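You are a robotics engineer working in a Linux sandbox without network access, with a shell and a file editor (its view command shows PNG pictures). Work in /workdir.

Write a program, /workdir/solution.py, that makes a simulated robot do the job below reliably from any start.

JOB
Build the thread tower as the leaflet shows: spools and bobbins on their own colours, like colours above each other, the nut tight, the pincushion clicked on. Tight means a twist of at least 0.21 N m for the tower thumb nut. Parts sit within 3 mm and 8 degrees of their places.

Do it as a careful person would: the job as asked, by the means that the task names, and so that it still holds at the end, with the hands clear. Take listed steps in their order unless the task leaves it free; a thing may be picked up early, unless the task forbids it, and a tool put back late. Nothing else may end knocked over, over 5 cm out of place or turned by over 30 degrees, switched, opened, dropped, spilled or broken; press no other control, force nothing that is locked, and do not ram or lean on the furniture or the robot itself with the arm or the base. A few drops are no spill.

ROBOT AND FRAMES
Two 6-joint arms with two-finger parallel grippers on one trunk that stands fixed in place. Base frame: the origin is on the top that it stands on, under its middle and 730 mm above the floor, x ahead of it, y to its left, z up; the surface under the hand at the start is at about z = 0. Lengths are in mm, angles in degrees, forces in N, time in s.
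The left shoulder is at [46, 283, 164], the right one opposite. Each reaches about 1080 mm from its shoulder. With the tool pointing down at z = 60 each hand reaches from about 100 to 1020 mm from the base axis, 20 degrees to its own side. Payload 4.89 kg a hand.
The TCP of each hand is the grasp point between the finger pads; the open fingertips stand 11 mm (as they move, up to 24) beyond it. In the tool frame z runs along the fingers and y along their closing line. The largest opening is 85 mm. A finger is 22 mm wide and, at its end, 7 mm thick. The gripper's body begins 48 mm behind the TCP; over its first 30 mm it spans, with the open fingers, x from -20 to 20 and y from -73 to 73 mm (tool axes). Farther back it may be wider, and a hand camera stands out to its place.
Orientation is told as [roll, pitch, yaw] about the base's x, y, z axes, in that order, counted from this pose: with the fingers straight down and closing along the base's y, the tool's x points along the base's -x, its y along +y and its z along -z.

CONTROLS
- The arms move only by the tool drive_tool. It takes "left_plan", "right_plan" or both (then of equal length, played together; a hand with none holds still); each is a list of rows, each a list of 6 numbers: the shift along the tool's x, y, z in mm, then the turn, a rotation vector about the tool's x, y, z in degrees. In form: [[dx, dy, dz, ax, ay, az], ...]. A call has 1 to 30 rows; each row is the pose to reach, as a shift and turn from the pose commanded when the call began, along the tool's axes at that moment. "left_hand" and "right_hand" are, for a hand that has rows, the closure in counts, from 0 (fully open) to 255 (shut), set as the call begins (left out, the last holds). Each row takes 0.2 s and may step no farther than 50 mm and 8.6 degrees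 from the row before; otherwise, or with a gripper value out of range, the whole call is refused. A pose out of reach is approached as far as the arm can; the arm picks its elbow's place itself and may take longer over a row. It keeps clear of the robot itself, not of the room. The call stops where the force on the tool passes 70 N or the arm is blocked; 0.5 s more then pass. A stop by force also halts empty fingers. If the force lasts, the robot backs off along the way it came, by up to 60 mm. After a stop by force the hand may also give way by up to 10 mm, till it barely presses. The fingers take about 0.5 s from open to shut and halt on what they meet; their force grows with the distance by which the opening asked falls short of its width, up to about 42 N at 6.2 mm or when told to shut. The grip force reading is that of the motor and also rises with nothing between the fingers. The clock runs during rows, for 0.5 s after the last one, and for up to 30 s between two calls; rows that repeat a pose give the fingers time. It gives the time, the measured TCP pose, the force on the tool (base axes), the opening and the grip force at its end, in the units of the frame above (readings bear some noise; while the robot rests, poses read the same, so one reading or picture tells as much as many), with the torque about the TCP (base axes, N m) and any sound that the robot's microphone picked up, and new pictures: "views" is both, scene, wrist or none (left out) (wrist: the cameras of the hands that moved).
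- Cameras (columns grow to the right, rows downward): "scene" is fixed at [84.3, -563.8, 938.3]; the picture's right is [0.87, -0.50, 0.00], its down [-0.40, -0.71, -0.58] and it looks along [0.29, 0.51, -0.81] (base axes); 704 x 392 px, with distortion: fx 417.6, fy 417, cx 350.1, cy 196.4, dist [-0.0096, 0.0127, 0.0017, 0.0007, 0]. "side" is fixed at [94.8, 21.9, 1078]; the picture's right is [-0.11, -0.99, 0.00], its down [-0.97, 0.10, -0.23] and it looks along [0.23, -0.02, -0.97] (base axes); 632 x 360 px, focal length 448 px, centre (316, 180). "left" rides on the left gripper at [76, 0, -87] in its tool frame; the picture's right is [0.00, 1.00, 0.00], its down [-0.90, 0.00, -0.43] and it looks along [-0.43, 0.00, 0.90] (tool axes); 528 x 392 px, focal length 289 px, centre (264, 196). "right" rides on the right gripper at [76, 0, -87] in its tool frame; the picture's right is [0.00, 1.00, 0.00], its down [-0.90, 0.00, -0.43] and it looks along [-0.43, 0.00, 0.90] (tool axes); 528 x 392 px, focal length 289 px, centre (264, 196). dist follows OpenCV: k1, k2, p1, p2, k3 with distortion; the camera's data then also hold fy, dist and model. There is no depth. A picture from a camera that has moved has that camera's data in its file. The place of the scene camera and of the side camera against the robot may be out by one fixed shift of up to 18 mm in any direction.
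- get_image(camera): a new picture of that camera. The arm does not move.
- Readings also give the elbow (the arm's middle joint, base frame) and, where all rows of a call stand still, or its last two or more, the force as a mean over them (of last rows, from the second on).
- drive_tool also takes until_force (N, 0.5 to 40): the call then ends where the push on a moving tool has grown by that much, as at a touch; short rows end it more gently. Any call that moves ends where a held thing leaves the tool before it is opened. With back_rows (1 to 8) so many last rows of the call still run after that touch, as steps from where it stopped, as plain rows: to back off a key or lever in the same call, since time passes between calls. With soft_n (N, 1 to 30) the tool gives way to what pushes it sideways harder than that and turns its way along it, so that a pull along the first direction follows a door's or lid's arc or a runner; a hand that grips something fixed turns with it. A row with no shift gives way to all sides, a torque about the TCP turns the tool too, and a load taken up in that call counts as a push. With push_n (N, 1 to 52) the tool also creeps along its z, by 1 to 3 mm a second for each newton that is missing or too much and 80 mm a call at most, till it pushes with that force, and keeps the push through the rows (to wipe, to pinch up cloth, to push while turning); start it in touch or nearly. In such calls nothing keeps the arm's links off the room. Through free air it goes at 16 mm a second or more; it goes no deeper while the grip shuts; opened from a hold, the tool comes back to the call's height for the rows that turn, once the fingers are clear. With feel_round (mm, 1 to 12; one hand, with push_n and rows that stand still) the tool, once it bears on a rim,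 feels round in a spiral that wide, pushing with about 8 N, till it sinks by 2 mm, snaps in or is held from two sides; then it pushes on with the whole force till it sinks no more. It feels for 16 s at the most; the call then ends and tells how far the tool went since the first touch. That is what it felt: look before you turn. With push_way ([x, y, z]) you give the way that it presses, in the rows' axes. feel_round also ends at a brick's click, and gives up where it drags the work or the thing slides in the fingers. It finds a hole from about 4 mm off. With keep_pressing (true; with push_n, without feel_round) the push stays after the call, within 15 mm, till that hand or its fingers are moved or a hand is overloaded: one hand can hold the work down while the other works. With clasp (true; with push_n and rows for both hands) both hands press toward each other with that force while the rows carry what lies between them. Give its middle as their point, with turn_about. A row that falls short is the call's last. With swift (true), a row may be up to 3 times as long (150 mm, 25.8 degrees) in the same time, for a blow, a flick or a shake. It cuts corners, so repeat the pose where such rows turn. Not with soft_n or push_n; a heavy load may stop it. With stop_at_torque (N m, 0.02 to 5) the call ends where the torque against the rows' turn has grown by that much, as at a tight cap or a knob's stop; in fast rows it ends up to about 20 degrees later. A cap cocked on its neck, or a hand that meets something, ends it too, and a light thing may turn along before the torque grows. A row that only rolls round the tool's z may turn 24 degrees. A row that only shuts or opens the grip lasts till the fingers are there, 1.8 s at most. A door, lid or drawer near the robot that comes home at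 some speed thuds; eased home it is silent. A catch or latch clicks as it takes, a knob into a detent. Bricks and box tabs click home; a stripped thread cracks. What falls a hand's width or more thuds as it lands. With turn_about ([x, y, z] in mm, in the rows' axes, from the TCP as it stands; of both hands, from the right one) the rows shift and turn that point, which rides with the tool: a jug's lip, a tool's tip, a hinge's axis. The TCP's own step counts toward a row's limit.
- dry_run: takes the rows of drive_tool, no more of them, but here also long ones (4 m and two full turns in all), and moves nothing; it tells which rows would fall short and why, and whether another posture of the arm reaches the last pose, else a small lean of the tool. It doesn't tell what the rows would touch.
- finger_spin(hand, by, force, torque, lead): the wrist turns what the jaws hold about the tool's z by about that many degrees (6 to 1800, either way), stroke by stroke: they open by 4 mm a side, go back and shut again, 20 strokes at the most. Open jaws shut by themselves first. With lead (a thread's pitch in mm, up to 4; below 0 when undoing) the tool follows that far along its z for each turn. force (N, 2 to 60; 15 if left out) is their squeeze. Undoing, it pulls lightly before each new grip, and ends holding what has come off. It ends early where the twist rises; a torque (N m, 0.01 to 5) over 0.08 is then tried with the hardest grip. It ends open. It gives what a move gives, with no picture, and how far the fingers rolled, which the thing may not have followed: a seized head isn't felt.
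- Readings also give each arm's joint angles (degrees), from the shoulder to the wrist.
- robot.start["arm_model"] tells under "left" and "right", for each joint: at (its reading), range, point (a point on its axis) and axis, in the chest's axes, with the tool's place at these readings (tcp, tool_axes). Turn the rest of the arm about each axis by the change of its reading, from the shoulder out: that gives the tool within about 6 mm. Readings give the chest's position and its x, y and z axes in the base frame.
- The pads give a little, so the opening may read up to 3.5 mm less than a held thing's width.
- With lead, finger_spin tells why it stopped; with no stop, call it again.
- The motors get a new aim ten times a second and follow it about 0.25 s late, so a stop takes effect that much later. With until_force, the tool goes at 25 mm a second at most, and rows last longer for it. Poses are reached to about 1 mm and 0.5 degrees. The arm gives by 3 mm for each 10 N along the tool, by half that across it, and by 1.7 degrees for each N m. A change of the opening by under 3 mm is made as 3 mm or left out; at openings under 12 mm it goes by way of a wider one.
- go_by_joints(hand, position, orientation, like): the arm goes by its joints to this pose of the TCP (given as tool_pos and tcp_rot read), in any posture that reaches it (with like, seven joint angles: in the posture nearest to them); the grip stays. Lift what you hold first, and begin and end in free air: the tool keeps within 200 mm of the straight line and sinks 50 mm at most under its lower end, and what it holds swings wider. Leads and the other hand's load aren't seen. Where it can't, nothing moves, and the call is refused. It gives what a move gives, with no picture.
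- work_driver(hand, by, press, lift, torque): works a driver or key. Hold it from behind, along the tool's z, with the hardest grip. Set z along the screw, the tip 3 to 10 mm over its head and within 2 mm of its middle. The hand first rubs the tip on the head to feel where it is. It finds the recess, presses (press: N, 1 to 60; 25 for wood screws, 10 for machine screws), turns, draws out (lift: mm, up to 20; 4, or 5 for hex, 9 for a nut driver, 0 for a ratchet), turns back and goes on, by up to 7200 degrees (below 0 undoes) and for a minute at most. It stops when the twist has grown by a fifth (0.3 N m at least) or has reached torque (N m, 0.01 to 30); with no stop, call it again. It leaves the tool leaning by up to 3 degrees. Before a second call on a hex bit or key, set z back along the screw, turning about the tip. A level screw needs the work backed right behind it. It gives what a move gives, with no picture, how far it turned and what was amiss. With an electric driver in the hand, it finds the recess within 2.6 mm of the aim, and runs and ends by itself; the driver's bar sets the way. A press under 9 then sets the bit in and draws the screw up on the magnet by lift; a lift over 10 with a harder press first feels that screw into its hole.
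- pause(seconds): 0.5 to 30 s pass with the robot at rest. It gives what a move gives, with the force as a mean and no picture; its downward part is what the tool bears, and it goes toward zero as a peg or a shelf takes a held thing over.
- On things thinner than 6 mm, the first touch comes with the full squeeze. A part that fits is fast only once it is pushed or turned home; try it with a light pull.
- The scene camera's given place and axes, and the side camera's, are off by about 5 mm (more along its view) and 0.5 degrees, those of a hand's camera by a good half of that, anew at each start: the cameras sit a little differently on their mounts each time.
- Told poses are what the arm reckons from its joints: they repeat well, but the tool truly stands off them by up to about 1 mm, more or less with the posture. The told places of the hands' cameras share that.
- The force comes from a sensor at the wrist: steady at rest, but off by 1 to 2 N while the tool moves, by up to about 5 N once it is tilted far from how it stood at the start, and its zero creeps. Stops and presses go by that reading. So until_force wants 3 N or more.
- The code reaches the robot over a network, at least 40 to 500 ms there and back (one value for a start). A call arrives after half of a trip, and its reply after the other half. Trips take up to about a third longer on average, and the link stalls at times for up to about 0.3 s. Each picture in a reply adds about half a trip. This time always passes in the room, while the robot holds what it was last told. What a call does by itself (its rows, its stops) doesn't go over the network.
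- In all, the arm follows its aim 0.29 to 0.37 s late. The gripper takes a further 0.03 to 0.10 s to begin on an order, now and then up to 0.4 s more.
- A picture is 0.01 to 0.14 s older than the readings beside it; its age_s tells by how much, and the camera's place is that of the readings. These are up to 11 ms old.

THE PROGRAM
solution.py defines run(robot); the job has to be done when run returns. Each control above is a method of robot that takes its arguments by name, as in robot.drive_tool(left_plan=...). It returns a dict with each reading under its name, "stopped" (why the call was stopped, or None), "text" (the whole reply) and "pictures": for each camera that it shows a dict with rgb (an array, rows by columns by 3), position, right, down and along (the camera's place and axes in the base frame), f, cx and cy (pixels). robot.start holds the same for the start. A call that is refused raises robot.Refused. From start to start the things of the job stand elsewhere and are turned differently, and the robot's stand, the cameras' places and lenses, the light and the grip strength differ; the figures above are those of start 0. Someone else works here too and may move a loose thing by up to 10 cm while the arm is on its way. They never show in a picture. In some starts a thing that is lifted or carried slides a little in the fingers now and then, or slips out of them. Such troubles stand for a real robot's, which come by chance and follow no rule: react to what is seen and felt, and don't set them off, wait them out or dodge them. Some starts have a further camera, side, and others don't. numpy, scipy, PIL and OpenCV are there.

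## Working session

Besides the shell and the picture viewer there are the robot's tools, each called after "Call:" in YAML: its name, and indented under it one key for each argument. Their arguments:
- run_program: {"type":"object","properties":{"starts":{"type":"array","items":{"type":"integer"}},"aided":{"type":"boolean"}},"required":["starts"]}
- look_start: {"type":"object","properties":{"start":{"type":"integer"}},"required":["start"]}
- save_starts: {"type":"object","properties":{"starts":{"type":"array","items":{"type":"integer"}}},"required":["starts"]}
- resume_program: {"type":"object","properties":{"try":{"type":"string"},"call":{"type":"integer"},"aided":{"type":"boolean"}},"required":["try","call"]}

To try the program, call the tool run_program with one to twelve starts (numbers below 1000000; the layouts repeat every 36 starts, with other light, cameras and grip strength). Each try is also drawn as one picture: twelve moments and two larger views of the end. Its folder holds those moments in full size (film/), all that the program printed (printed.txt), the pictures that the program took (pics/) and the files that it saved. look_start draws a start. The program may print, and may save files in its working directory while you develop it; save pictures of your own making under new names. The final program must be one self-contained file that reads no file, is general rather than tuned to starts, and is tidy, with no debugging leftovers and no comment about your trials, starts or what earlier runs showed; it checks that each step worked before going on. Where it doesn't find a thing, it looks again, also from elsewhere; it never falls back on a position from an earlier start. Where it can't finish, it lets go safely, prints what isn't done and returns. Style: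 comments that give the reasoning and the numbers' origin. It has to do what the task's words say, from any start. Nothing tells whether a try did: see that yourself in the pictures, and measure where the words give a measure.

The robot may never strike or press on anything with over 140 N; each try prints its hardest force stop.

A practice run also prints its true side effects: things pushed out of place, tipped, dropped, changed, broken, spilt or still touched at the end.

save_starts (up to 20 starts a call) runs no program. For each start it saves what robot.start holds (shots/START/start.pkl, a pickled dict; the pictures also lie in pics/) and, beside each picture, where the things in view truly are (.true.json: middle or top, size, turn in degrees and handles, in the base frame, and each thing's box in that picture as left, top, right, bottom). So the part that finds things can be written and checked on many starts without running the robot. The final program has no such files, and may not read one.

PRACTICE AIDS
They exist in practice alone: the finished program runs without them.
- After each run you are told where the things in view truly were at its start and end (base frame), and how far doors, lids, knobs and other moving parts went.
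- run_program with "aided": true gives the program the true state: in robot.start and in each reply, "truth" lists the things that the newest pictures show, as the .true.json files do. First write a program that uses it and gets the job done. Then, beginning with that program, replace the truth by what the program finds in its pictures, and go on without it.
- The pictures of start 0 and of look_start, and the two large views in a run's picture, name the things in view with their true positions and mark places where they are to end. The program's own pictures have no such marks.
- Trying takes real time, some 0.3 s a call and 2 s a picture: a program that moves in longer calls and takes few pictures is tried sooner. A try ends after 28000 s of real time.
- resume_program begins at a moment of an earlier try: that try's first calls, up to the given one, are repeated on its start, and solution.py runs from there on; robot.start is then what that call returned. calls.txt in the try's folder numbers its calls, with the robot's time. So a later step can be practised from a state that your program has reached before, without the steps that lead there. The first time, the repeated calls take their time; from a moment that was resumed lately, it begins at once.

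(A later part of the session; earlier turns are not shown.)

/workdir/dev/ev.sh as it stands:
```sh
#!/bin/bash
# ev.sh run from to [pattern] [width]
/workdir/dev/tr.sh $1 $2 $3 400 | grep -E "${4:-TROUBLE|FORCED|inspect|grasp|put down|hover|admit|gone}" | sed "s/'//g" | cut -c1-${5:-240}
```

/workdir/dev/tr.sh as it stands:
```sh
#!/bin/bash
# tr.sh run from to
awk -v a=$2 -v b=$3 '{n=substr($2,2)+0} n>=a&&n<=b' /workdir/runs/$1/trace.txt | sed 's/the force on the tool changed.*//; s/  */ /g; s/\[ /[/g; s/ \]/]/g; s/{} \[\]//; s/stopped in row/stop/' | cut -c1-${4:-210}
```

Call:
run_program:
  starts: [43,44,46,47,48,49,50,51,52,53,54,55]

```text
start 43: the program ran to its end; ended at 930 s after 494 calls; force stops 0; side effects: none; picture: runs/038_start43/film.png
truly, at the start (base frame, mm): thread tower base middle [305.0, -50.0, 93.0], turned -85.0 degrees; wooden spool middle [422.0, 326.0, 30.0], turned -90.0 degrees; matching bobbin middle [231.0, 319.0, 13.0], turned -178.0 degrees; wooden spool middle [407.0, 205.0, 30.0], turned -19.0 degrees; matching bobbin middle [296.0, 260.0, 13.0], turned -90.0 degrees; wooden spool middle [494.0, 194.0, 23.0], turned -82.0 degrees; matching bobbin middle [299.0, 204.0, 13.0], turned -140.0 degrees; wooden spool middle [310.0, 310.0, 30.0], turned 19.0 degrees; matching bobbin middle [494.0, 265.0, 6.0], turned 139.0 degrees; wooden spool middle [422.0, 260.0, 30.0], turned -90.0 degrees; matching bobbin middle [222.0, 172.0, 13.0], turned -17.0 degrees; wooden spool middle [358.0, 194.0, 30.0], turned -90.0 degrees; matching bobbin middle [248.0, 231.0, 13.0], turned 111.0 degrees; long column middle [436.0, 137.0, 39.0], turned -63.0 degrees; short column middle [364.0, 118.0, 21.0], turned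 -164.0 degrees; bobbin tier middle [412.0, -382.0, 20.0], turned -90.0 degrees
truly, at the end (base frame, mm): thread tower base middle [305.0, -50.0, 93.0], turned -85.0 degrees; wooden spool middle [247.0, -90.0, 45.0], turned -91.0 degrees; matching bobbin middle [263.0, -79.0, 100.0], turned 116.0 degrees; wooden spool middle [310.0, -119.0, 45.0], turned -18.0 degrees; matching bobbin middle [309.0, -99.0, 100.0], turned -88.0 degrees; wooden spool middle [368.0, -79.0, 45.0], turned -87.0 degrees; matching bobbin middle [350.0, -72.0, 100.0], turned -139.0 degrees; wooden spool middle [361.0, -10.0, 45.0], turned 17.0 degrees; matching bobbin middle [346.0, -21.0, 100.0], turned 140.0 degrees; wooden spool middle [298.0, 19.0, 45.0], turned -91.0 degrees; matching bobbin middle [300.0, -1.0, 100.0], turned -38.0 degrees; wooden spool middle [241.0, -20.0, 45.0], turned -91.0 degrees; matching bobbin middle [260.0, -29.0, 100.0], turned 121.0 degrees; long column middle [305.0, -50.0, 54.0], turned -61.0 degrees; short column middle [305.0, -50.0, 126.0], turned -164.0 degrees; bobbin tier middle [305.0, -50.0, 99.0], turned -85.0 degrees
The thread tower is built.

start 44: the program ran to its end; ended at 968 s after 490 calls; force stops 0; side effects: none; picture: runs/038_start44/film.png
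truly, at the start (base frame, mm): thread tower base middle [215.0, -36.0, 93.0], turned -85.0 degrees; wooden spool middle [422.0, 326.0, 30.0], turned -90.0 degrees; matching bobbin middle [241.0, 176.0, 13.0], turned -76.0 degrees; wooden spool middle [474.0, 294.0, 23.0], turned 87.0 degrees; matching bobbin middle [310.0, 247.0, 13.0], turned -105.0 degrees; wooden spool middle [493.0, 231.0, 23.0], turned -45.0 degrees; matching bobbin middle [274.0, 292.0, 13.0], turned 92.0 degrees; wooden spool middle [373.0, 287.0, 30.0], turned 174.0 degrees; matching bobbin middle [224.0, 328.0, 13.0], turned -110.0 degrees; wooden spool middle [335.0, 196.0, 30.0], turned -153.0 degrees; matching bobbin middle [228.0, 219.0, 13.0], turned 11.0 degrees; wooden spool middle [398.0, 186.0, 30.0], turned -1.0 degrees; matching bobbin middle [231.0, 276.0, 13.0], turned 130.0 degrees; long column middle [415.0, 132.0, 39.0], turned -90.0 degrees; short column middle [342.0, 132.0, 21.0], turned -90.0 degrees; bobbin tier middle [412.0, -382.0, 20.0], turned -90.0 degrees
truly, at the end (base frame, mm): thread tower base middle [215.0, -36.0, 93.0], turned -85.0 degrees; wooden spool middle [157.0, -75.0, 45.0], turned -91.0 degrees; matching bobbin middle [174.0, -64.0, 100.0], turned -85.0 degrees; wooden spool middle [220.0, -106.0, 45.0], turned 82.0 degrees; matching bobbin middle [219.0, -85.0, 100.0], turned -104.0 degrees; wooden spool middle [278.0, -66.0, 45.0], turned -45.0 degrees; matching bobbin middle [260.0, -57.0, 100.0], turned 92.0 degrees; wooden spool middle [272.0, 4.0, 45.0], turned 172.0 degrees; matching bobbin middle [256.0, -8.0, 100.0], turned -110.0 degrees; wooden spool middle [209.0, 34.0, 45.0], turned -153.0 degrees; matching bobbin middle [211.0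, 14.0, 100.0], turned 24.0 degrees; wooden spool middle [152.0, -6.0, 45.0], turned 0.0 degrees; matching bobbin middle [170.0, -14.0, 100.0], turned -149.0 degrees; long column middle [214.0, -35.0, 54.0], turned -89.0 degrees; short column middle [215.0, -37.0, 126.0], turned -91.0 degrees; bobbin tier middle [215.0, -36.0, 99.0], turned -85.0 degrees
The thread tower is built.

start 46: the program ran to its end; ended at 917 s after 510 calls; force stops 0; side effects: none; picture: runs/038_start46/film.png
truly, at the start (base frame, mm): thread tower base middle [316.0, -32.0, 93.0], turned -85.0 degrees; wooden spool middle [282.0, 206.0, 30.0], turned -176.0 degrees; matching bobbin middle [277.0, 152.0, 13.0], turned 168.0 degrees; wooden spool middle [287.0, 286.0, 30.0], turned -172.0 degrees; matching bobbin middle [296.0, 246.0, 13.0], turned -87.0 degrees; wooden spool middle [492.0, 285.0, 23.0], turned 82.0 degrees; matching bobbin middle [225.0, 254.0, 13.0], turned 35.0 degrees; wooden spool middle [343.0, 276.0, 30.0], turned -89.0 degrees; matching bobbin middle [493.0, 156.0, 6.0], turned 38.0 degrees; wooden spool middle [422.0, 260.0, 30.0], turned -90.0 degrees; matching bobbin middle [393.0, 320.0, 13.0], turned -115.0 degrees; wooden spool middle [405.0, 199.0, 30.0], turned 82.0 degrees; matching bobbin middle [556.0, 102.0, 6.0], turned 120.0 degrees; long column middle [389.0, 141.0, 39.0], turned -155.0 degrees; short column middle [342.0, 132.0, 21.0], turned -90.0 degrees; bobbin tier middle [412.0, -382.0, 20.0], turned -90.0 degrees
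truly, at the end (base frame, mm): thread tower base middle [316.0, -32.0, 93.0], turned -85.0 degrees; wooden spool middle [258.0, -73.0, 45.0], turned -176.0 degrees; matching bobbin middle [274.0, -60.0, 100.0], turned 158.0 degrees; wooden spool middle [322.0, -102.0, 45.0], turned -176.0 degrees; matching bobbin middle [319.0, -81.0, 100.0], turned -86.0 degrees; wooden spool middle [380.0, -61.0, 45.0], turned 82.0 degrees; matching bobbin middle [361.0, -52.0, 100.0], turned 27.0 degrees; wooden spool middle [373.0, 8.0, 45.0], turned -103.0 degrees; matching bobbin middle [356.0, -3.0, 100.0], turned 37.0 degrees; wooden spool middle [310.0, 38.0, 45.0], turned -90.0 degrees; matching bobbin middle [311.0, 19.0, 100.0], turned -121.0 degrees; wooden spool middle [253.0, -3.0, 45.0], turned 82.0 degrees; matching bobbin middle [271.0, -11.0, 100.0], turned 119.0 degrees; long column middle [315.0, -31.0, 54.0], turned -155.0 degrees; short column middle [316.0, -32.0, 126.0], turned -87.0 degrees; bobbin tier middle [316.0, -32.0, 99.0], turned -85.0 degrees
The thread tower is built.

start 47: the program ran to its end; ended at 969 s after 523 calls; force stops 0; side effects: none; picture: runs/038_start47/film.png
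truly, at the start (base frame, mm): thread tower base middle [298.0, 16.0, 93.0], turned 81.0 degrees; wooden spool middle [358.0, 390.0, 30.0], turned -90.0 degrees; matching bobbin middle [174.0, 324.0, 13.0], turned -90.0 degrees; wooden spool middle [303.0, 376.0, 30.0], turned 157.0 degrees; matching bobbin middle [293.0, 240.0, 13.0], turned 149.0 degrees; wooden spool middle [358.0, 258.0, 30.0], turned -90.0 degrees; matching bobbin middle [174.0, 390.0, 13.0], turned -90.0 degrees; wooden spool middle [294.0, 324.0, 30.0], turned -90.0 degrees; matching bobbin middle [423.0, 296.0, 6.0], turned -9.0 degrees; wooden spool middle [346.0, 310.0, 30.0], turned 57.0 degrees; matching bobbin middle [413.0, 239.0, 6.0], turned -2.0 degrees; wooden spool middle [225.0, 272.0, 30.0], turned -152.0 degrees; matching bobbin middle [432.0, 376.0, 6.0], turned -113.0 degrees; long column middle [362.0, 184.0, 39.0], turned -114.0 degrees; short column middle [278.0, 196.0, 21.0], turned -90.0 degrees; bobbin tier middle [362.0, -332.0, 20.0], turned -90.0 degrees
truly, at the end (base frame, mm): thread tower base middle [297.0, 16.0, 93.0], turned 81.0 degrees; wooden spool middle [363.0, 41.0, 45.0], turned -90.0 degrees; matching bobbin middle [345.0, 32.0, 100.0], turned -41.0 degrees; wooden spool middle [309.0, 85.0, 45.0], turned 157.0 degrees; matching bobbin middle [307.0, 65.0, 100.0], turned 150.0 degrees; wooden spool middle [244.0, 60.0, 45.0], turned -91.0 degrees; matching bobbin middle [261.0, 49.0, 100.0], turned -24.0 degrees; wooden spool middle [233.0, -9.0, 45.0], turned -90.0 degrees; matching bobbin middle [250.0, 1.0, 100.0], turned -121.0 degrees; wooden spool middle [287.0, -53.0, 45.0], turned 54.0 degrees; matching bobbin middle [287.0, -32.0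, 100.0], turned -68.0 degrees; wooden spool middle [352.0, -28.0, 45.0], turned -152.0 degrees; matching bobbin middle [334.0, -17.0, 100.0], turned -114.0 degrees; long column middle [297.0, 16.0, 54.0], turned -114.0 degrees; short column middle [298.0, 16.0, 126.0], turned -90.0 degrees; bobbin tier middle [297.0, 16.0, 99.0], turned 78.0 degrees
The thread tower is built.

start 48: the program ran to its end; ended at 1080 s after 502 calls; force stops 0; side effects: none; picture: runs/038_start48/film.png
truly, at the start (base frame, mm): thread tower base middle [224.0, -89.0, 93.0], turned 3.0 degrees; wooden spool middle [397.0, 283.0, 30.0], turned 68.0 degrees; matching bobbin middle [221.0, 234.0, 13.0], turned 17.0 degrees; wooden spool middle [486.0, 224.0, 23.0], turned 85.0 degrees; matching bobbin middle [296.0, 210.0, 13.0], turned -90.0 degrees; wooden spool middle [422.0, 144.0, 30.0], turned -90.0 degrees; matching bobbin middle [238.0, 276.0, 13.0], turned -90.0 degrees; wooden spool middle [489.0, 123.0, 23.0], turned -106.0 degrees; matching bobbin middle [282.0, 170.0, 13.0], turned 139.0 degrees; wooden spool middle [360.0, 136.0, 30.0], turned 28.0 degrees; matching bobbin middle [408.0, 221.0, 13.0], turned 104.0 degrees; wooden spool middle [340.0, 193.0, 30.0], turned -32.0 degrees; matching bobbin middle [296.0, 276.0, 13.0], turned -90.0 degrees; long column middle [415.0, 82.0, 39.0], turned -90.0 degrees; short column middle [362.0, 67.0, 21.0], turned 19.0 degrees; bobbin tier middle [356.0, -439.0, 20.0], turned 79.0 degrees
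truly, at the end (base frame, mm): thread tower base middle [223.0, -90.0, 93.0], turned 3.0 degrees; wooden spool middle [261.0, -148.0, 45.0], turned 67.0 degrees; matching bobbin middle [251.0, -132.0, 100.0], turned 8.0 degrees; wooden spool middle [293.0, -86.0, 45.0], turned 56.0 degrees; matching bobbin middle [273.0, -88.0, 100.0], turned -105.0 degrees; wooden spool middle [255.0, -28.0, 45.0], turned -91.0 degrees; matching bobbin middle [247.0, -46.0, 100.0], turned -61.0 degrees; wooden spool middle [186.0, -31.0, 45.0], turned -106.0 degrees; matching bobbin middle [198.0, -48.0, 100.0], turned 85.0 degrees; wooden spool middle [154.0, -93.0, 45.0], turned 28.0 degrees; matching bobbin middle [174.0, -91.0, 100.0], turned 104.0 degrees; wooden spool middle [191.0, -152.0, 45.0], turned -29.0 degrees; matching bobbin middle [200.0, -134.0, 100.0], turned -89.0 degrees; long column middle [224.0, -89.0, 54.0], turned -86.0 degrees; short column middle [224.0, -90.0, 126.0], turned 16.0 degrees; bobbin tier middle [224.0, -90.0, 99.0], turned 2.0 degrees
The thread tower is built.

start 49: the program ran to its end; ended at 1410 s after 705 calls; force stops 0; side effects: none; picture: runs/038_start49/film.png
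truly, at the start (base frame, mm): thread tower base middle [336.0, -42.0, 93.0], turned 5.0 degrees; wooden spool middle [416.0, 296.0, 30.0], turned 167.0 degrees; matching bobbin middle [332.0, 270.0, 13.0], turned 4.0 degrees; wooden spool middle [310.0, 322.0, 30.0], turned 26.0 degrees; matching bobbin middle [296.0, 260.0, 13.0], turned -90.0 degrees; wooden spool middle [422.0, 194.0, 30.0], turned -90.0 degrees; matching bobbin middle [483.0, 258.0, 6.0], turned 121.0 degrees; wooden spool middle [378.0, 248.0, 30.0], turned 2.0 degrees; matching bobbin middle [296.0, 194.0, 13.0], turned -90.0 degrees; wooden spool middle [250.0, 322.0, 30.0], turned 130.0 degrees; matching bobbin middle [355.0, 205.0, 13.0], turned 145.0 degrees; wooden spool middle [489.0, 159.0, 23.0], turned 94.0 degrees; matching bobbin middle [343.0, 165.0, 13.0], turned 21.0 degrees; long column middle [415.0, 132.0, 39.0], turned -90.0 degrees; short column middle [310.0, 124.0, 21.0], turned 81.0 degrees; bobbin tier middle [412.0, -382.0, 20.0], turned -90.0 degrees
truly, at the end (base frame, mm): thread tower base middle [336.0, -42.0, 93.0], turned 4.0 degrees; wooden spool middle [377.0, -100.0, 45.0], turned 169.0 degrees; matching bobbin middle [364.0, -83.0, 100.0], turned 20.0 degrees; wooden spool middle [406.0, -36.0, 45.0], turned 24.0 degrees; matching bobbin middle [386.0, -39.0, 100.0], turned -85.0 degrees; wooden spool middle [367.0, 21.0, 45.0], turned -90.0 degrees; matching bobbin middle [359.0, 2.0, 100.0], turned 145.0 degrees; wooden spool middle [297.0, 16.0, 45.0], turned 0.0 degrees; matching bobbin middle [309.0, -1.0, 100.0], turned -92.0 degrees; wooden spool middle [267.0, -47.0, 45.0], turned 67.0 degrees; matching bobbin middle [287.0, -45.0, 100.0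], turned 146.0 degrees; wooden spool middle [307.0, -105.0, 45.0], turned 92.0 degrees; matching bobbin middle [315.0, -87.0, 100.0], turned 26.0 degrees; long column middle [336.0, -41.0, 54.0], turned -86.0 degrees; short column middle [336.0, -41.0, 126.0], turned 80.0 degrees; bobbin tier middle [337.0, -42.0, 99.0], turned 4.0 degrees
Stopped: a thimble is nowhere to be found.
Not done: 1 x thimble to set, 1 x pincushion to set.

start 50: the program ran to its end; ended at 865 s after 470 calls; force stops 0; side effects: none; picture: runs/038_start50/film.png
truly, at the start (base frame, mm): thread tower base middle [216.0, -25.0, 93.0], turned 176.0 degrees; wooden spool middle [283.0, 185.0, 30.0], turned 110.0 degrees; matching bobbin middle [238.0, 260.0, 13.0], turned -90.0 degrees; wooden spool middle [491.0, 173.0, 23.0], turned -23.0 degrees; matching bobbin middle [339.0, 236.0, 13.0], turned -3.0 degrees; wooden spool middle [385.0, 322.0, 30.0], turned 18.0 degrees; matching bobbin middle [238.0, 326.0, 13.0], turned -90.0 degrees; wooden spool middle [302.0, 306.0, 30.0], turned 28.0 degrees; matching bobbin middle [494.0, 265.0, 6.0], turned -18.0 degrees; wooden spool middle [486.0, 316.0, 23.0], turned 155.0 degrees; matching bobbin middle [238.0, 194.0, 13.0], turned -90.0 degrees; wooden spool middle [336.0, 179.0, 30.0], turned -114.0 degrees; matching bobbin middle [221.0, 157.0, 13.0], turned -62.0 degrees; long column middle [411.0, 115.0, 39.0], turned 129.0 degrees; short column middle [342.0, 132.0, 21.0], turned -90.0 degrees; bobbin tier middle [405.0, -375.0, 20.0], turned -91.0 degrees
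truly, at the end (base frame, mm): thread tower base middle [216.0, -26.0, 93.0], turned 176.0 degrees; wooden spool middle [185.0, 37.0, 45.0], turned 110.0 degrees; matching bobbin middle [195.0, 19.0, 100.0], turned -5.0 degrees; wooden spool middle [146.0, -21.0, 45.0], turned -39.0 degrees; matching bobbin middle [166.0, -22.0, 100.0], turned -4.0 degrees; wooden spool middle [177.0, -84.0, 45.0], turned 17.0 degrees; matching bobbin middle [187.0, -67.0, 100.0], turned 179.0 degrees; wooden spool middle [246.0, -89.0, 45.0], turned 28.0 degrees; matching bobbin middle [237.0, -71.0, 100.0], turned -19.0 degrees; wooden spool middle [286.0, -31.0, 45.0], turned 120.0 degrees; matching bobbin middle [266.0, -30.0, 100.0], turned -66.0 degrees; wooden spool middle [256.0, 32.0, 45.0], turned -142.0 degrees; matching bobbin middle [245.0, 14.0, 100.0], turned -170.0 degrees; long column middle [216.0, -26.0, 54.0], turned 130.0 degrees; short column middle [216.0, -26.0, 126.0], turned -91.0 degrees; bobbin tier middle [216.0, -26.0, 99.0], turned 175.0 degrees
The thread tower is built.

start 51: the program ran to its end; ended at 1158 s after 602 calls; force stops 0; side effects: none; picture: runs/038_start51/film.png
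truly, at the start (base frame, mm): thread tower base middle [320.0, -76.0, 93.0], turned -89.0 degrees; wooden spool middle [472.0, 251.0, 23.0], turned 93.0 degrees; matching bobbin middle [238.0, 210.0, 13.0], turned -90.0 degrees; wooden spool middle [387.0, 266.0, 30.0], turned -57.0 degrees; matching bobbin middle [426.0, 147.0, 13.0], turned 14.0 degrees; wooden spool middle [377.0, 152.0, 30.0], turned -88.0 degrees; matching bobbin middle [238.0, 276.0, 13.0], turned -90.0 degrees; wooden spool middle [486.0, 188.0, 23.0], turned 11.0 degrees; matching bobbin middle [288.0, 173.0, 13.0], turned -84.0 degrees; wooden spool middle [422.0, 210.0, 30.0], turned -90.0 degrees; matching bobbin middle [223.0, 170.0, 13.0], turned 18.0 degrees; wooden spool middle [489.0, 132.0, 23.0], turned 56.0 degrees; matching bobbin middle [296.0, 276.0, 13.0], turned -90.0 degrees; long column middle [411.0, 93.0, 39.0], turned -166.0 degrees; short column middle [306.0, 87.0, 21.0], turned 76.0 degrees; bobbin tier middle [412.0, -432.0, 20.0], turned -90.0 degrees
truly, at the end (base frame, mm): thread tower base middle [320.0, -76.0, 93.0], turned -89.0 degrees; wooden spool middle [260.0, -111.0, 45.0], turned 92.0 degrees; matching bobbin middle [278.0, -102.0, 100.0], turned -102.0 degrees; wooden spool middle [321.0, -145.0, 45.0], turned -57.0 degrees; matching bobbin middle [321.0, -126.0, 100.0], turned 16.0 degrees; wooden spool middle [381.0, -110.0, 45.0], turned -88.0 degrees; matching bobbin middle [363.0, -100.0, 100.0], turned -86.0 degrees; wooden spool middle [379.0, -40.0, 45.0], turned 11.0 degrees; matching bobbin middle [363.0, -51.0, 100.0], turned -83.0 degrees; wooden spool middle [318.0, -6.0, 45.0], turned -90.0 degrees; matching bobbin middle [320.0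, -26.0, 100.0], turned -2.0 degrees; wooden spool middle [259.0, -42.0, 45.0], turned 53.0 degrees; matching bobbin middle [277.0, -52.0, 100.0], turned -149.0 degrees; long column middle [320.0, -76.0, 54.0], turned -177.0 degrees; short column middle [320.0, -76.0, 126.0], turned 76.0 degrees; bobbin tier middle [320.0, -76.0, 99.0], turned -89.0 degrees
Trouble: the orange bobbin has been moved.
Trouble: the jaws didn't get hold of the thimble.
Trouble: the thimble slipped out of the fingers.
The thread tower is built.

start 52: the program ran to its end; ended at 909 s after 507 calls; force stops 0; side effects: none; picture: runs/038_start52/film.png
truly, at the start (base frame, mm): thread tower base middle [239.0, -44.0, 93.0], turned -90.0 degrees; wooden spool middle [479.0, 306.0, 23.0], turned -5.0 degrees; matching bobbin middle [241.0, 239.0, 13.0], turned -134.0 degrees; wooden spool middle [310.0, 215.0, 30.0], turned 80.0 degrees; matching bobbin middle [476.0, 261.0, 6.0], turned -15.0 degrees; wooden spool middle [487.0, 205.0, 23.0], turned 60.0 degrees; matching bobbin middle [294.0, 153.0, 13.0], turned -107.0 degrees; wooden spool middle [358.0, 260.0, 30.0], turned -90.0 degrees; matching bobbin middle [490.0, 151.0, 6.0], turned 87.0 degrees; wooden spool middle [422.0, 260.0, 30.0], turned -90.0 degrees; matching bobbin middle [253.0, 291.0, 13.0], turned -9.0 degrees; wooden spool middle [420.0, 205.0, 30.0], turned -42.0 degrees; matching bobbin middle [265.0, 332.0, 13.0], turned 14.0 degrees; long column middle [415.0, 132.0, 39.0], turned -90.0 degrees; short column middle [342.0, 132.0, 21.0], turned -90.0 degrees; bobbin tier middle [412.0, -382.0, 20.0], turned -90.0 degrees
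truly, at the end (base frame, mm): thread tower base middle [238.0, -44.0, 93.0], turned -90.0 degrees; wooden spool middle [177.0, -78.0, 45.0], turned -4.0 degrees; matching bobbin middle [194.0, -67.0, 100.0], turned -150.0 degrees; wooden spool middle [238.0, -114.0, 45.0], turned 80.0 degrees; matching bobbin middle [236.0, -93.0, 100.0], turned -71.0 degrees; wooden spool middle [298.0, -80.0, 45.0], turned 60.0 degrees; matching bobbin middle [280.0, -70.0, 100.0], turned -108.0 degrees; wooden spool middle [299.0, -10.0, 45.0], turned -90.0 degrees; matching bobbin middle [281.0, -20.0, 100.0], turned 87.0 degrees; wooden spool middle [238.0, 26.0, 45.0], turned -89.0 degrees; matching bobbin middle [240.0, 6.0, 100.0], turned 13.0 degrees; wooden spool middle [178.0, -9.0, 45.0], turned -42.0 degrees; matching bobbin middle [196.0, -18.0, 100.0], turned -79.0 degrees; long column middle [238.0, -44.0, 54.0], turned -96.0 degrees; short column middle [238.0, -44.0, 126.0], turned -92.0 degrees; bobbin tier middle [238.0, -44.0, 99.0], turned -92.0 degrees
The thread tower is built.

start 53: the program ran to its end; ended at 1490 s after 779 calls; force stops 3, the hardest at 96 N; side effects: none; picture: runs/038_start53/film.png
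truly, at the start (base frame, mm): thread tower base middle [304.0, 27.0, 93.0], turned -89.0 degrees; wooden spool middle [333.0, 307.0, 30.0], turned -92.0 degrees; matching bobbin middle [224.0, 250.0, 13.0], turned -176.0 degrees; wooden spool middle [491.0, 212.0, 23.0], turned 147.0 degrees; matching bobbin middle [230.0, 202.0, 13.0], turned -168.0 degrees; wooden spool middle [372.0, 245.0, 30.0], turned -175.0 degrees; matching bobbin middle [286.0, 282.0, 13.0], turned 12.0 degrees; wooden spool middle [303.0, 234.0, 30.0], turned 139.0 degrees; matching bobbin middle [401.0, 332.0, 13.0], turned 21.0 degrees; wooden spool middle [490.0, 370.0, 23.0], turned -39.0 degrees; matching bobbin middle [364.0, 376.0, 13.0], turned -148.0 degrees; wooden spool middle [492.0, 301.0, 23.0], turned -168.0 degrees; matching bobbin middle [309.0, 356.0, 13.0], turned 51.0 degrees; long column middle [415.0, 182.0, 39.0], turned -90.0 degrees; short column middle [314.0, 175.0, 21.0], turned -120.0 degrees; bobbin tier middle [412.0, -332.0, 20.0], turned -90.0 degrees
truly, at the end (base frame, mm): thread tower base middle [303.0, 27.0, 93.0], turned -89.0 degrees; wooden spool middle [244.0, -10.0, 45.0], turned -92.0 degrees; matching bobbin middle [261.0, 1.0, 100.0], turned 68.0 degrees; wooden spool middle [304.0, -44.0, 45.0], turned 132.0 degrees; matching bobbin middle [305.0, -23.0, 100.0], turned 136.0 degrees; wooden spool middle [364.0, -7.0, 45.0], turned -177.0 degrees; matching bobbin middle [347.0, 3.0, 100.0], turned 12.0 degrees; wooden spool middle [362.0, 63.0, 45.0], turned 139.0 degrees; matching bobbin middle [346.0, 53.0, 100.0], turned 23.0 degrees; wooden spool middle [301.0, 97.0, 45.0], turned -60.0 degrees; matching bobbin middle [301.0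, 76.0, 100.0], turned -162.0 degrees; wooden spool middle [241.0, 60.0, 45.0], turned -169.0 degrees; matching bobbin middle [260.0, 50.0, 100.0], turned 38.0 degrees; long column middle [303.0, 27.0, 54.0], turned -94.0 degrees; short column middle [303.0, 26.0, 126.0], turned -123.0 degrees; bobbin tier middle [303.0, 26.0, 99.0], turned -88.0 degrees
Trouble: the thimble slipped out of the fingers.
Trouble: the right arm was held up: stopped in row 8 (right hand): the arm was blocked (forearm on something outside); the commanded pose is now the measured one.
Trouble: the right arm was held up: stopped in row 11 (right hand): the arm was blocked (forearm on something outside); the commanded pose is now the measured one.
Trouble: the right arm was held up: stopped in row 6 (right hand): the arm was blocked (forearm on something outside); the commanded pose is now the measured one.
Trouble: the right arm was held up: stopped in row 12 (right hand): the arm was blocked (forearm on something outside); the commanded pose is now the measured one.
Trouble: the right arm was held up: stopped in row 8 (right hand): the arm was blocked (forearm on something outside); the commanded pose is now the measured one.
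Trouble: the right arm was held up: stopped in row 9 (right hand): the arm was blocked (forearm on something outside); the commanded pose is now the measured one.
Trouble: the right arm was held up: stopped in row 12 (right hand): the arm was blocked (forearm on something outside); the commanded pose is now the measured one.
Trouble: the right arm was held up: stopped in row 12 (right hand): the force on the tool passed its limit at 87 N (the readings are from after the stop); the commanded pose is now the measured one.
Trouble: the right arm was held up: stopped in row 12 (right hand): the force on the tool passed its limit at 84 N (the readings are from after the stop); the commanded pose is now the measured one.
Trouble: the right arm was held up: stopped in row 3 (right hand): the force on the tool changed by as much as was asked; the commanded pose now lies on the row's line, as far along as the tool got.
Trouble: the right arm was held up: it met something.
Trouble: the right arm was held up: stopped in row 12 (right hand): the force on the tool passed its limit at 96 N (the readings are from after the stop); the commanded pose is now the measured one.
Trouble: the right arm was held up: stopped in row 2 (right hand): the force on the tool changed by as much as was asked; the commanded pose now lies on the row's line, as far along as the tool got.
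Stopped: the right arm was held up: stopped in row 3 (right hand): the force on the tool changed by as much as was asked; the commanded pose now lies on the row's line, as far along as the tool got.
Not done: 1 x thimble to set, 1 x pincushion to set.

start 54: the program ran to its end; ended at 1045 s after 538 calls; force stops 0; side effects: none; picture: runs/038_start54/film.png
truly, at the start (base frame, mm): thread tower base middle [277.0, -33.0, 93.0], turned -2.0 degrees; wooden spool middle [412.0, 327.0, 30.0], turned 102.0 degrees; matching bobbin middle [228.0, 239.0, 13.0], turned -45.0 degrees; wooden spool middle [236.0, 298.0, 30.0], turned 112.0 degrees; matching bobbin middle [279.0, 154.0, 13.0], turned -115.0 degrees; wooden spool middle [289.0, 265.0, 30.0], turned -18.0 degrees; matching bobbin middle [292.0, 334.0, 13.0], turned -162.0 degrees; wooden spool middle [358.0, 260.0, 30.0], turned -90.0 degrees; matching bobbin middle [484.0, 211.0, 6.0], turned -94.0 degrees; wooden spool middle [422.0, 238.0, 30.0], turned 176.0 degrees; matching bobbin middle [359.0, 209.0, 13.0], turned -151.0 degrees; wooden spool middle [300.0, 198.0, 30.0], turned -5.0 degrees; matching bobbin middle [483.0, 288.0, 6.0], turned 119.0 degrees; long column middle [415.0, 132.0, 39.0], turned -90.0 degrees; short column middle [358.0, 125.0, 21.0], turned 15.0 degrees; bobbin tier middle [412.0, -382.0, 20.0], turned -90.0 degrees
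truly, at the end (base frame, mm): thread tower base middle [277.0, -33.0, 93.0], turned -2.0 degrees; wooden spool middle [310.0, -94.0, 45.0], turned 103.0 degrees; matching bobbin middle [297.0, -78.0, 100.0], turned -74.0 degrees; wooden spool middle [347.0, -35.0, 45.0], turned 113.0 degrees; matching bobbin middle [326.0, -37.0, 100.0], turned -99.0 degrees; wooden spool middle [315.0, 27.0, 45.0], turned -18.0 degrees; matching bobbin middle [306.0, 8.0, 100.0], turned -162.0 degrees; wooden spool middle [245.0, 29.0, 45.0], turned -90.0 degrees; matching bobbin middle [256.0, 12.0, 100.0], turned -130.0 degrees; wooden spool middle [207.0, -30.0, 45.0], turned 176.0 degrees; matching bobbin middle [227.0, -28.0, 100.0], turned -152.0 degrees; wooden spool middle [240.0, -91.0, 45.0], turned -5.0 degrees; matching bobbin middle [248.0, -74.0, 100.0], turned 33.0 degrees; long column middle [277.0, -32.0, 54.0], turned -94.0 degrees; short column middle [277.0, -32.0, 126.0], turned 14.0 degrees; bobbin tier middle [277.0, -33.0, 99.0], turned -5.0 degrees
Trouble: the jaws didn't get hold of the thimble.
The thread tower is built.

start 55: the program ran to its end; ended at 1025 s after 512 calls; force stops 0; side effects: none; picture: runs/038_start55/film.png
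truly, at the start (base frame, mm): thread tower base middle [300.0, -42.0, 93.0], turned -88.0 degrees; wooden spool middle [305.0, 323.0, 30.0], turned -33.0 degrees; matching bobbin middle [300.0, 155.0, 13.0], turned -45.0 degrees; wooden spool middle [362.0, 307.0, 30.0], turned -91.0 degrees; matching bobbin middle [243.0, 250.0, 13.0], turned 124.0 degrees; wooden spool middle [486.0, 272.0, 23.0], turned 97.0 degrees; matching bobbin middle [421.0, 196.0, 13.0], turned 91.0 degrees; wooden spool middle [347.0, 222.0, 30.0], turned -93.0 degrees; matching bobbin middle [416.0, 244.0, 13.0], turned -96.0 degrees; wooden spool middle [299.0, 249.0, 30.0], turned -91.0 degrees; matching bobbin middle [230.0, 301.0, 13.0], turned -114.0 degrees; wooden spool middle [482.0, 332.0, 23.0], turned 12.0 degrees; matching bobbin middle [226.0, 199.0, 13.0], turned -98.0 degrees; long column middle [401.0, 144.0, 39.0], turned 64.0 degrees; short column middle [342.0, 132.0, 21.0], turned -90.0 degrees; bobbin tier middle [409.0, -382.0, 20.0], turned -89.0 degrees
truly, at the end (base frame, mm): thread tower base middle [300.0, -42.0, 93.0], turned -88.0 degrees; wooden spool middle [241.0, -78.0, 45.0], turned -33.0 degrees; matching bobbin middle [257.0, -67.0, 100.0], turned -50.0 degrees; wooden spool middle [302.0, -112.0, 45.0], turned -90.0 degrees; matching bobbin middle [300.0, -92.0, 100.0], turned 87.0 degrees; wooden spool middle [362.0, -76.0, 45.0], turned 62.0 degrees; matching bobbin middle [343.0, -66.0, 100.0], turned 89.0 degrees; wooden spool middle [360.0, -5.0, 45.0], turned -92.0 degrees; matching bobbin middle [344.0, -16.0, 100.0], turned -97.0 degrees; wooden spool middle [299.0, 28.0, 45.0], turned -92.0 degrees; matching bobbin middle [299.0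, 8.0, 100.0], turned -54.0 degrees; wooden spool middle [239.0, -9.0, 45.0], turned 12.0 degrees; matching bobbin middle [256.0, -16.0, 100.0], turned -25.0 degrees; long column middle [300.0, -42.0, 54.0], turned 72.0 degrees; short column middle [300.0, -42.0, 126.0], turned -91.0 degrees; bobbin tier middle [300.0, -42.0, 99.0], turned -90.0 degrees
Trouble: the thumb nut slipped out of the fingers.
The thread tower is built.
```

```bash
cd /workdir; for s in 49 51 53 54; do echo == $s; dev/ev.sh 038_start$s 0 3000 "TROUBLE|grasp thimble [0-9]|put down|admit thimble \[|hover thimble [TF]|inspect thimble|hold thimble \[|gone" | cut -c1-190 | head -22; done
```

```text
== 49
 82.5 #52 admit thimble [266.01 120.6 18.] q 0.69 shown 3.00 tilt 0
 891.9 #441 grasp thimble 10.92 [266.01 120.6 25.04 -90. 20.] 17.0 5.0 20 tilt 0
 892.9 #442 hover thimble True [0.51 -1.29 0.] 0.0 q 0.54 shown 1.00
 903.8 #448 hold thimble [0.47 0.62 0.] [-0. -0. 0.] q 0.60 shown 0.77 
 903.8 #448 hold thimble [-0.23 0.36 -5.07] [0. -10.98 0.] q 0.66 shown 1.00 
1023.7 #512 inspect thimble [219.74 19.07 7.99] guess 0.54/97 [0.38/97, 0.35/97, 0.25/0] [0.32/7, 0.47/66, 0.42/67] [3.57 0.96 0.] conv -0.33 
1123.6 #554 inspect thimble [220.53 -369.39 14.99] guess 0.42/97 [0.65/0, 0.41/180, 0.38/97] [0.63/4, 0.54/22, 0.54/158, 0.41/71] [10.38 -14.02 3.01] conv -0.32 
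1192.7 #585 inspect thimble [148.25 -93.53 7.99] guess 0.66/97 [0.31/97, 0.28/97, 0.24/0] [0.26/4, 0.40/69, 0.41/69, 0.40/62] [-0.96 14.74 0.] conv -0.40 
1211.3 #595 inspect thimble [129.22 -96.87 11.] guess 0.48/0 [0.32/97, 0.30/97, 0.22/0] [0.34/96, 0.22/2, 0.35/82, 0.25/56] [-6.86 -4.31 -3.01] conv -0.39 
1231.3 #608 inspect thimble [345.63 77.75 7.99] guess 0.59/97 [0.37/97, 0.34/97, 0.22/0] [0.25/4, 0.42/68, 0.39/75, 0.36/106] [9.46 -6.72 0.] conv -0.29 
1276.8 #629 inspect thimble [437.82 109.49 14.99] guess 0.37/97 [0.42/97, 0.36/97] [0.43/99, 0.34/75, 0.33/77] [1.81 0.57 0.] conv -0.07 
1292.3 #638 inspect thimble [283.47 84.36 7.99] guess 0.47/97 [0.33/97, 0.23/97] [0.46/86, 0.24/105, 0.42/74, 0.37/59, 0.35/112] [-5.75 0.73 5.5] conv -0.19 
1311.0 #648 inspect thimble [377.49 87.74 7.99] guess 0.42/97 [0.38/97, 0.29/97, 0.21/0] [0.39/98, 0.21/1, 0.35/74, 0.29/47, 0.27/55] [-3.35 0.98 0.] conv -0.18 
1381.6 #687 inspect thimble [103.25 347.59 7.99] guess 0.42/97 [0.41/97, 0.35/97, 0.35/180] [0.37/93, 0.42/66] [5.94 -2.43 0.] conv -0.12 
1403.0 #701 inspect thimble [196.08 258.64 11.] guess 0.41/0 [0.33/97, 0.32/97, 0.24/0] [0.24/3, 0.40/111, 0.37/111, 0.28/67] [-0.96 -0.19 -3.01] conv -0.30 
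== 51
 36.5 #26 admit thimble [220.99 -475.96 18.] q 0.70 shown 3.00 tilt 0
 82.4 #52 admit thimble [359.17 67.56 11.] q 0.52 shown 3.86 tilt 0
 384.0 #231 TROUBLE the orange bobbin has been moved
 932.1 #477 grasp thimble 24.14 [359.17 67.56 15. -90. 0.] 17.0 -90.0 0 tilt 0
 933.1 #478 hover thimble True [-1.22 -0.93 0.] 0.0 q 0.54 shown 1.00
 940.1 #482 TROUBLE the jaws didnt get hold of the thimble
 982.6 #502 inspect thimble [358.22 69.94 18.] guess 0.60/0 [0.70/0, 0.45/180, 0.41/97] [0.69/2, 0.44/104, 0.43/41, 0.41/151] [0.44 -0.27 0.] conv 0.29 
 982.6 #502 admit thimble [358.66 69.67 18.] q 0.70 shown 3.00 tilt 0
 986.2 #504 grasp thimble 19.06 [358.66 69.67 26.14 -100. -35.] 17.0 -90.0 -35 tilt 0
 987.2 #505 hover thimble True [-0.73 -0.65 0.] 0.0 q 0.62 shown 1.00
 993.3 #509 TROUBLE the thimble slipped out of the fingers
1034.5 #528 inspect thimble [358.23 70.35 18.] guess 0.66/0 [0.69/0, 0.41/180, 0.33/97] [0.63/6, 0.43/176, 0.32/100, 0.43/112, 0.38/155] [0.46 -0.09 0.] conv 0.28 
1034.5 #528 admit thimble [358.69 70.26 18.] q 0.69 shown 3.00 tilt 0
1038.5 #530 grasp thimble 18.81 [358.69 70.26 25.04 -70. 20.] 17.0 -90.0 20 tilt 0
1039.5 #531 hover thimble True [0.49 -1.63 0.] 0.0 q 0.48 shown 1.00
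1050.8 #539 hold thimble [0.14 -0.27 0.] [-0. -0. -0.] q 0.48 shown 0.77 
1050.8 #539 hold thimble [-0.35 -0.32 -3.58] [0. 2.23 -0.] q 0.68 shown 0.89 
1072.1 #550 grasp thimble 27.05 [220.99 -475.96 26.14 -160. -35.] 17.0 90.0 -35 tilt 0
1073.2 #551 hover thimble True [-0.22 1.04 0.] 0.0 q 0.74 shown 1.00
1091.5 #560 hold thimble [1.76 -1.4 0.] [0. 0. -0.] q 0.85 shown 0.71 
1091.5 #560 hold thimble [2.96 -1.15 -1.08] [0. 7.14 -0.] q 0.79 shown 0.75 
== 53
 36.2 #26 admit thimble [220.01 -322.1 18.] q 0.68 shown 3.00 tilt 0
 106.8 #64 admit thimble [379.17 160.72 18.] q 0.52 shown 4.00 tilt 0
 870.3 #444 grasp thimble 25.19 [379.17 160.72 25.89 -80. 30.] 17.0 -90.0 30 tilt 0
 871.3 #445 hover thimble True [-0.33 -1.33 0.] 0.0 q 0.48 shown 1.00
 882.6 #452 hold thimble [-1.03 -0.34 0.] [0. 0. 0.] q 0.66 shown 0.94 
 882.6 #452 hold thimble [0.11 -0.01 -6.6] [0. -0.65 -0.] q 0.69 shown 1.00 
 897.2 #461 grasp thimble 27.05 [220.01 -322.1 26.14 20. 35.] 17.0 90.0 35 tilt 0
 898.3 #462 hover thimble True [0.62 -0.91 0.] 0.0 q 0.50 shown 1.00
 910.3 #469 hold thimble [-1.37 0.24 0.] [0. 0. 0.] q 0.44 shown 0.97 
 910.3 #469 hold thimble [0.62 0.02 7.25] [-0. -11.91 0.] q 0.65 shown 0.71 
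 913.0 #471 TROUBLE the thimble slipped out of the fingers
 957.0 #491 inspect thimble [125.38 -2.66 7.99] guess 0.58/97 [0.38/97, 0.37/97, 0.24/0] [0.23/2, 0.37/68] [-2.79 3.24 0.] conv -0.30 
 973.0 #500 inspect thimble [219.88 122.54 11.] guess 0.37/0 [0.37/97, 0.34/97] [0.37/102, 0.36/64] [8.73 -16.06 -3.01] conv -0.24 
 991.6 #510 inspect thimble [104.01 93.87 7.99] guess 0.54/97 [0.39/97, 0.24/97, 0.23/0] [0.42/96, 0.24/5, 0.39/75, 0.36/72, 0.32/103] [16.62 4.01 0.] conv -0.32 
1074.6 #558 inspect thimble [472.84 -397.86 14.99] guess 0.44/97 [0.38/97, 0.30/97] [0.27/111] [7.63 -5.53 0.] conv -0.03 
1093.0 #568 inspect thimble [352.14 -85. 7.99] guess 0.50/97 [0.31/97, 0.28/97] [0.37/70] [-2.27 6.12 0.] conv -0.34 
1111.8 #578 inspect thimble [476.83 -144.19 14.99] guess 0.37/97 [0.40/97, 0.26/97] [0.40/95, 0.26/100, 0.29/67, 0.26/70] [2.08 2.76 0.] conv -0.10 
1154.3 #597 inspect thimble [121.54 92.71 7.99] guess 0.67/97 [0.30/97, 0.29/97, 0.20/0] [0.28/7, 0.37/67, 0.28/69, 0.32/55] [-0.82 -16.21 0.] conv -0.41 
1173.1 #607 inspect thimble [148.1 92.91 7.99] guess 0.66/97 [0.32/97, 0.28/97] [0.34/76, 0.37/79] [1.46 -0.79 0.] conv -0.36 
1189.0 #616 inspect thimble [148.14 67.81 7.99] guess 0.65/97 [0.32/97, 0.26/97] [0.37/66, 0.33/56] [-1.22 0.78 0.] conv -0.38 
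1235.4 #637 inspect thimble [481.4 -138.07 14.99] guess 0.40/97 [0.33/97, 0.33/97] [0.38/91, 0.34/102, 0.26/71] [16.04 0.8 -7.] conv -0.20 
1250.6 #646 inspect thimble [511.1 -254.49 10.7] guess 0.27/180 [0.37/97, 0.35/97] [0.36/113, 0.36/113] [-10.28 -1.58 -2.71] conv -0.27 
== 54
 35.4 #26 admit thimble [287.01 -430.63 18.] q 0.71 shown 3.57 tilt 0
 80.8 #52 admit thimble [276.88 112.96 11.] q 0.53 shown 3.51 tilt 0
 566.3 #342 hover thimble False [0.18 -0.25 0.] 0.0 q 0.49 shown 1.00
 886.5 #445 grasp thimble 28.31 [276.88 112.96 16.73 -90. 10.] 17.0 -5.0 10 tilt 0
 887.5 #446 hover thimble True [0.13 -1.81 0.] 0.0 q 0.60 shown 1.00
 894.4 #450 TROUBLE the jaws didnt get hold of the thimble
 934.8 #470 inspect thimble [276.19 115.77 18.] guess 0.55/0 [0.67/0, 0.43/180, 0.37/97] [0.64/7, 0.43/107, 0.48/30, 0.45/107, 0.42/148] [0.41 -0.19 0.] conv 0.25 
 934.8 #470 admit thimble [276.6 115.58 18.] q 0.67 shown 3.00 tilt 0
 939.1 #472 grasp thimble 21.89 [276.6 115.58 25.89 -90. -30.] 17.0 -5.0 -30 tilt 0
 940.1 #473 hover thimble True [0.34 -2.33 0.] 0.0 q 0.58 shown 1.00
 953.0 #481 hold thimble [-1.81 0.83 0.] [-0. 0. -0.] q 0.47 shown 1.00 
 953.0 #481 hold thimble [-0.58 0.62 -1.22] [-0. 8.29 -0.] q 0.63 shown 1.00 
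 968.8 #491 grasp thimble 8.12 [287.01 -430.63 23.73 100. -10.] 17.0 170.0 -10 tilt 0
 969.9 #492 hover thimble True [0.12 0.39 0.] 0.0 q 0.84 shown 1.00
 982.2 #499 hold thimble [0.74 1.3 0.] [0. -0. -0.] q 0.73 shown 0.74 
 982.2 #499 hold thimble [9.87 0.78 -7.57] [-0. -2.61 -0.] q 0.63 shown 1.00 
```

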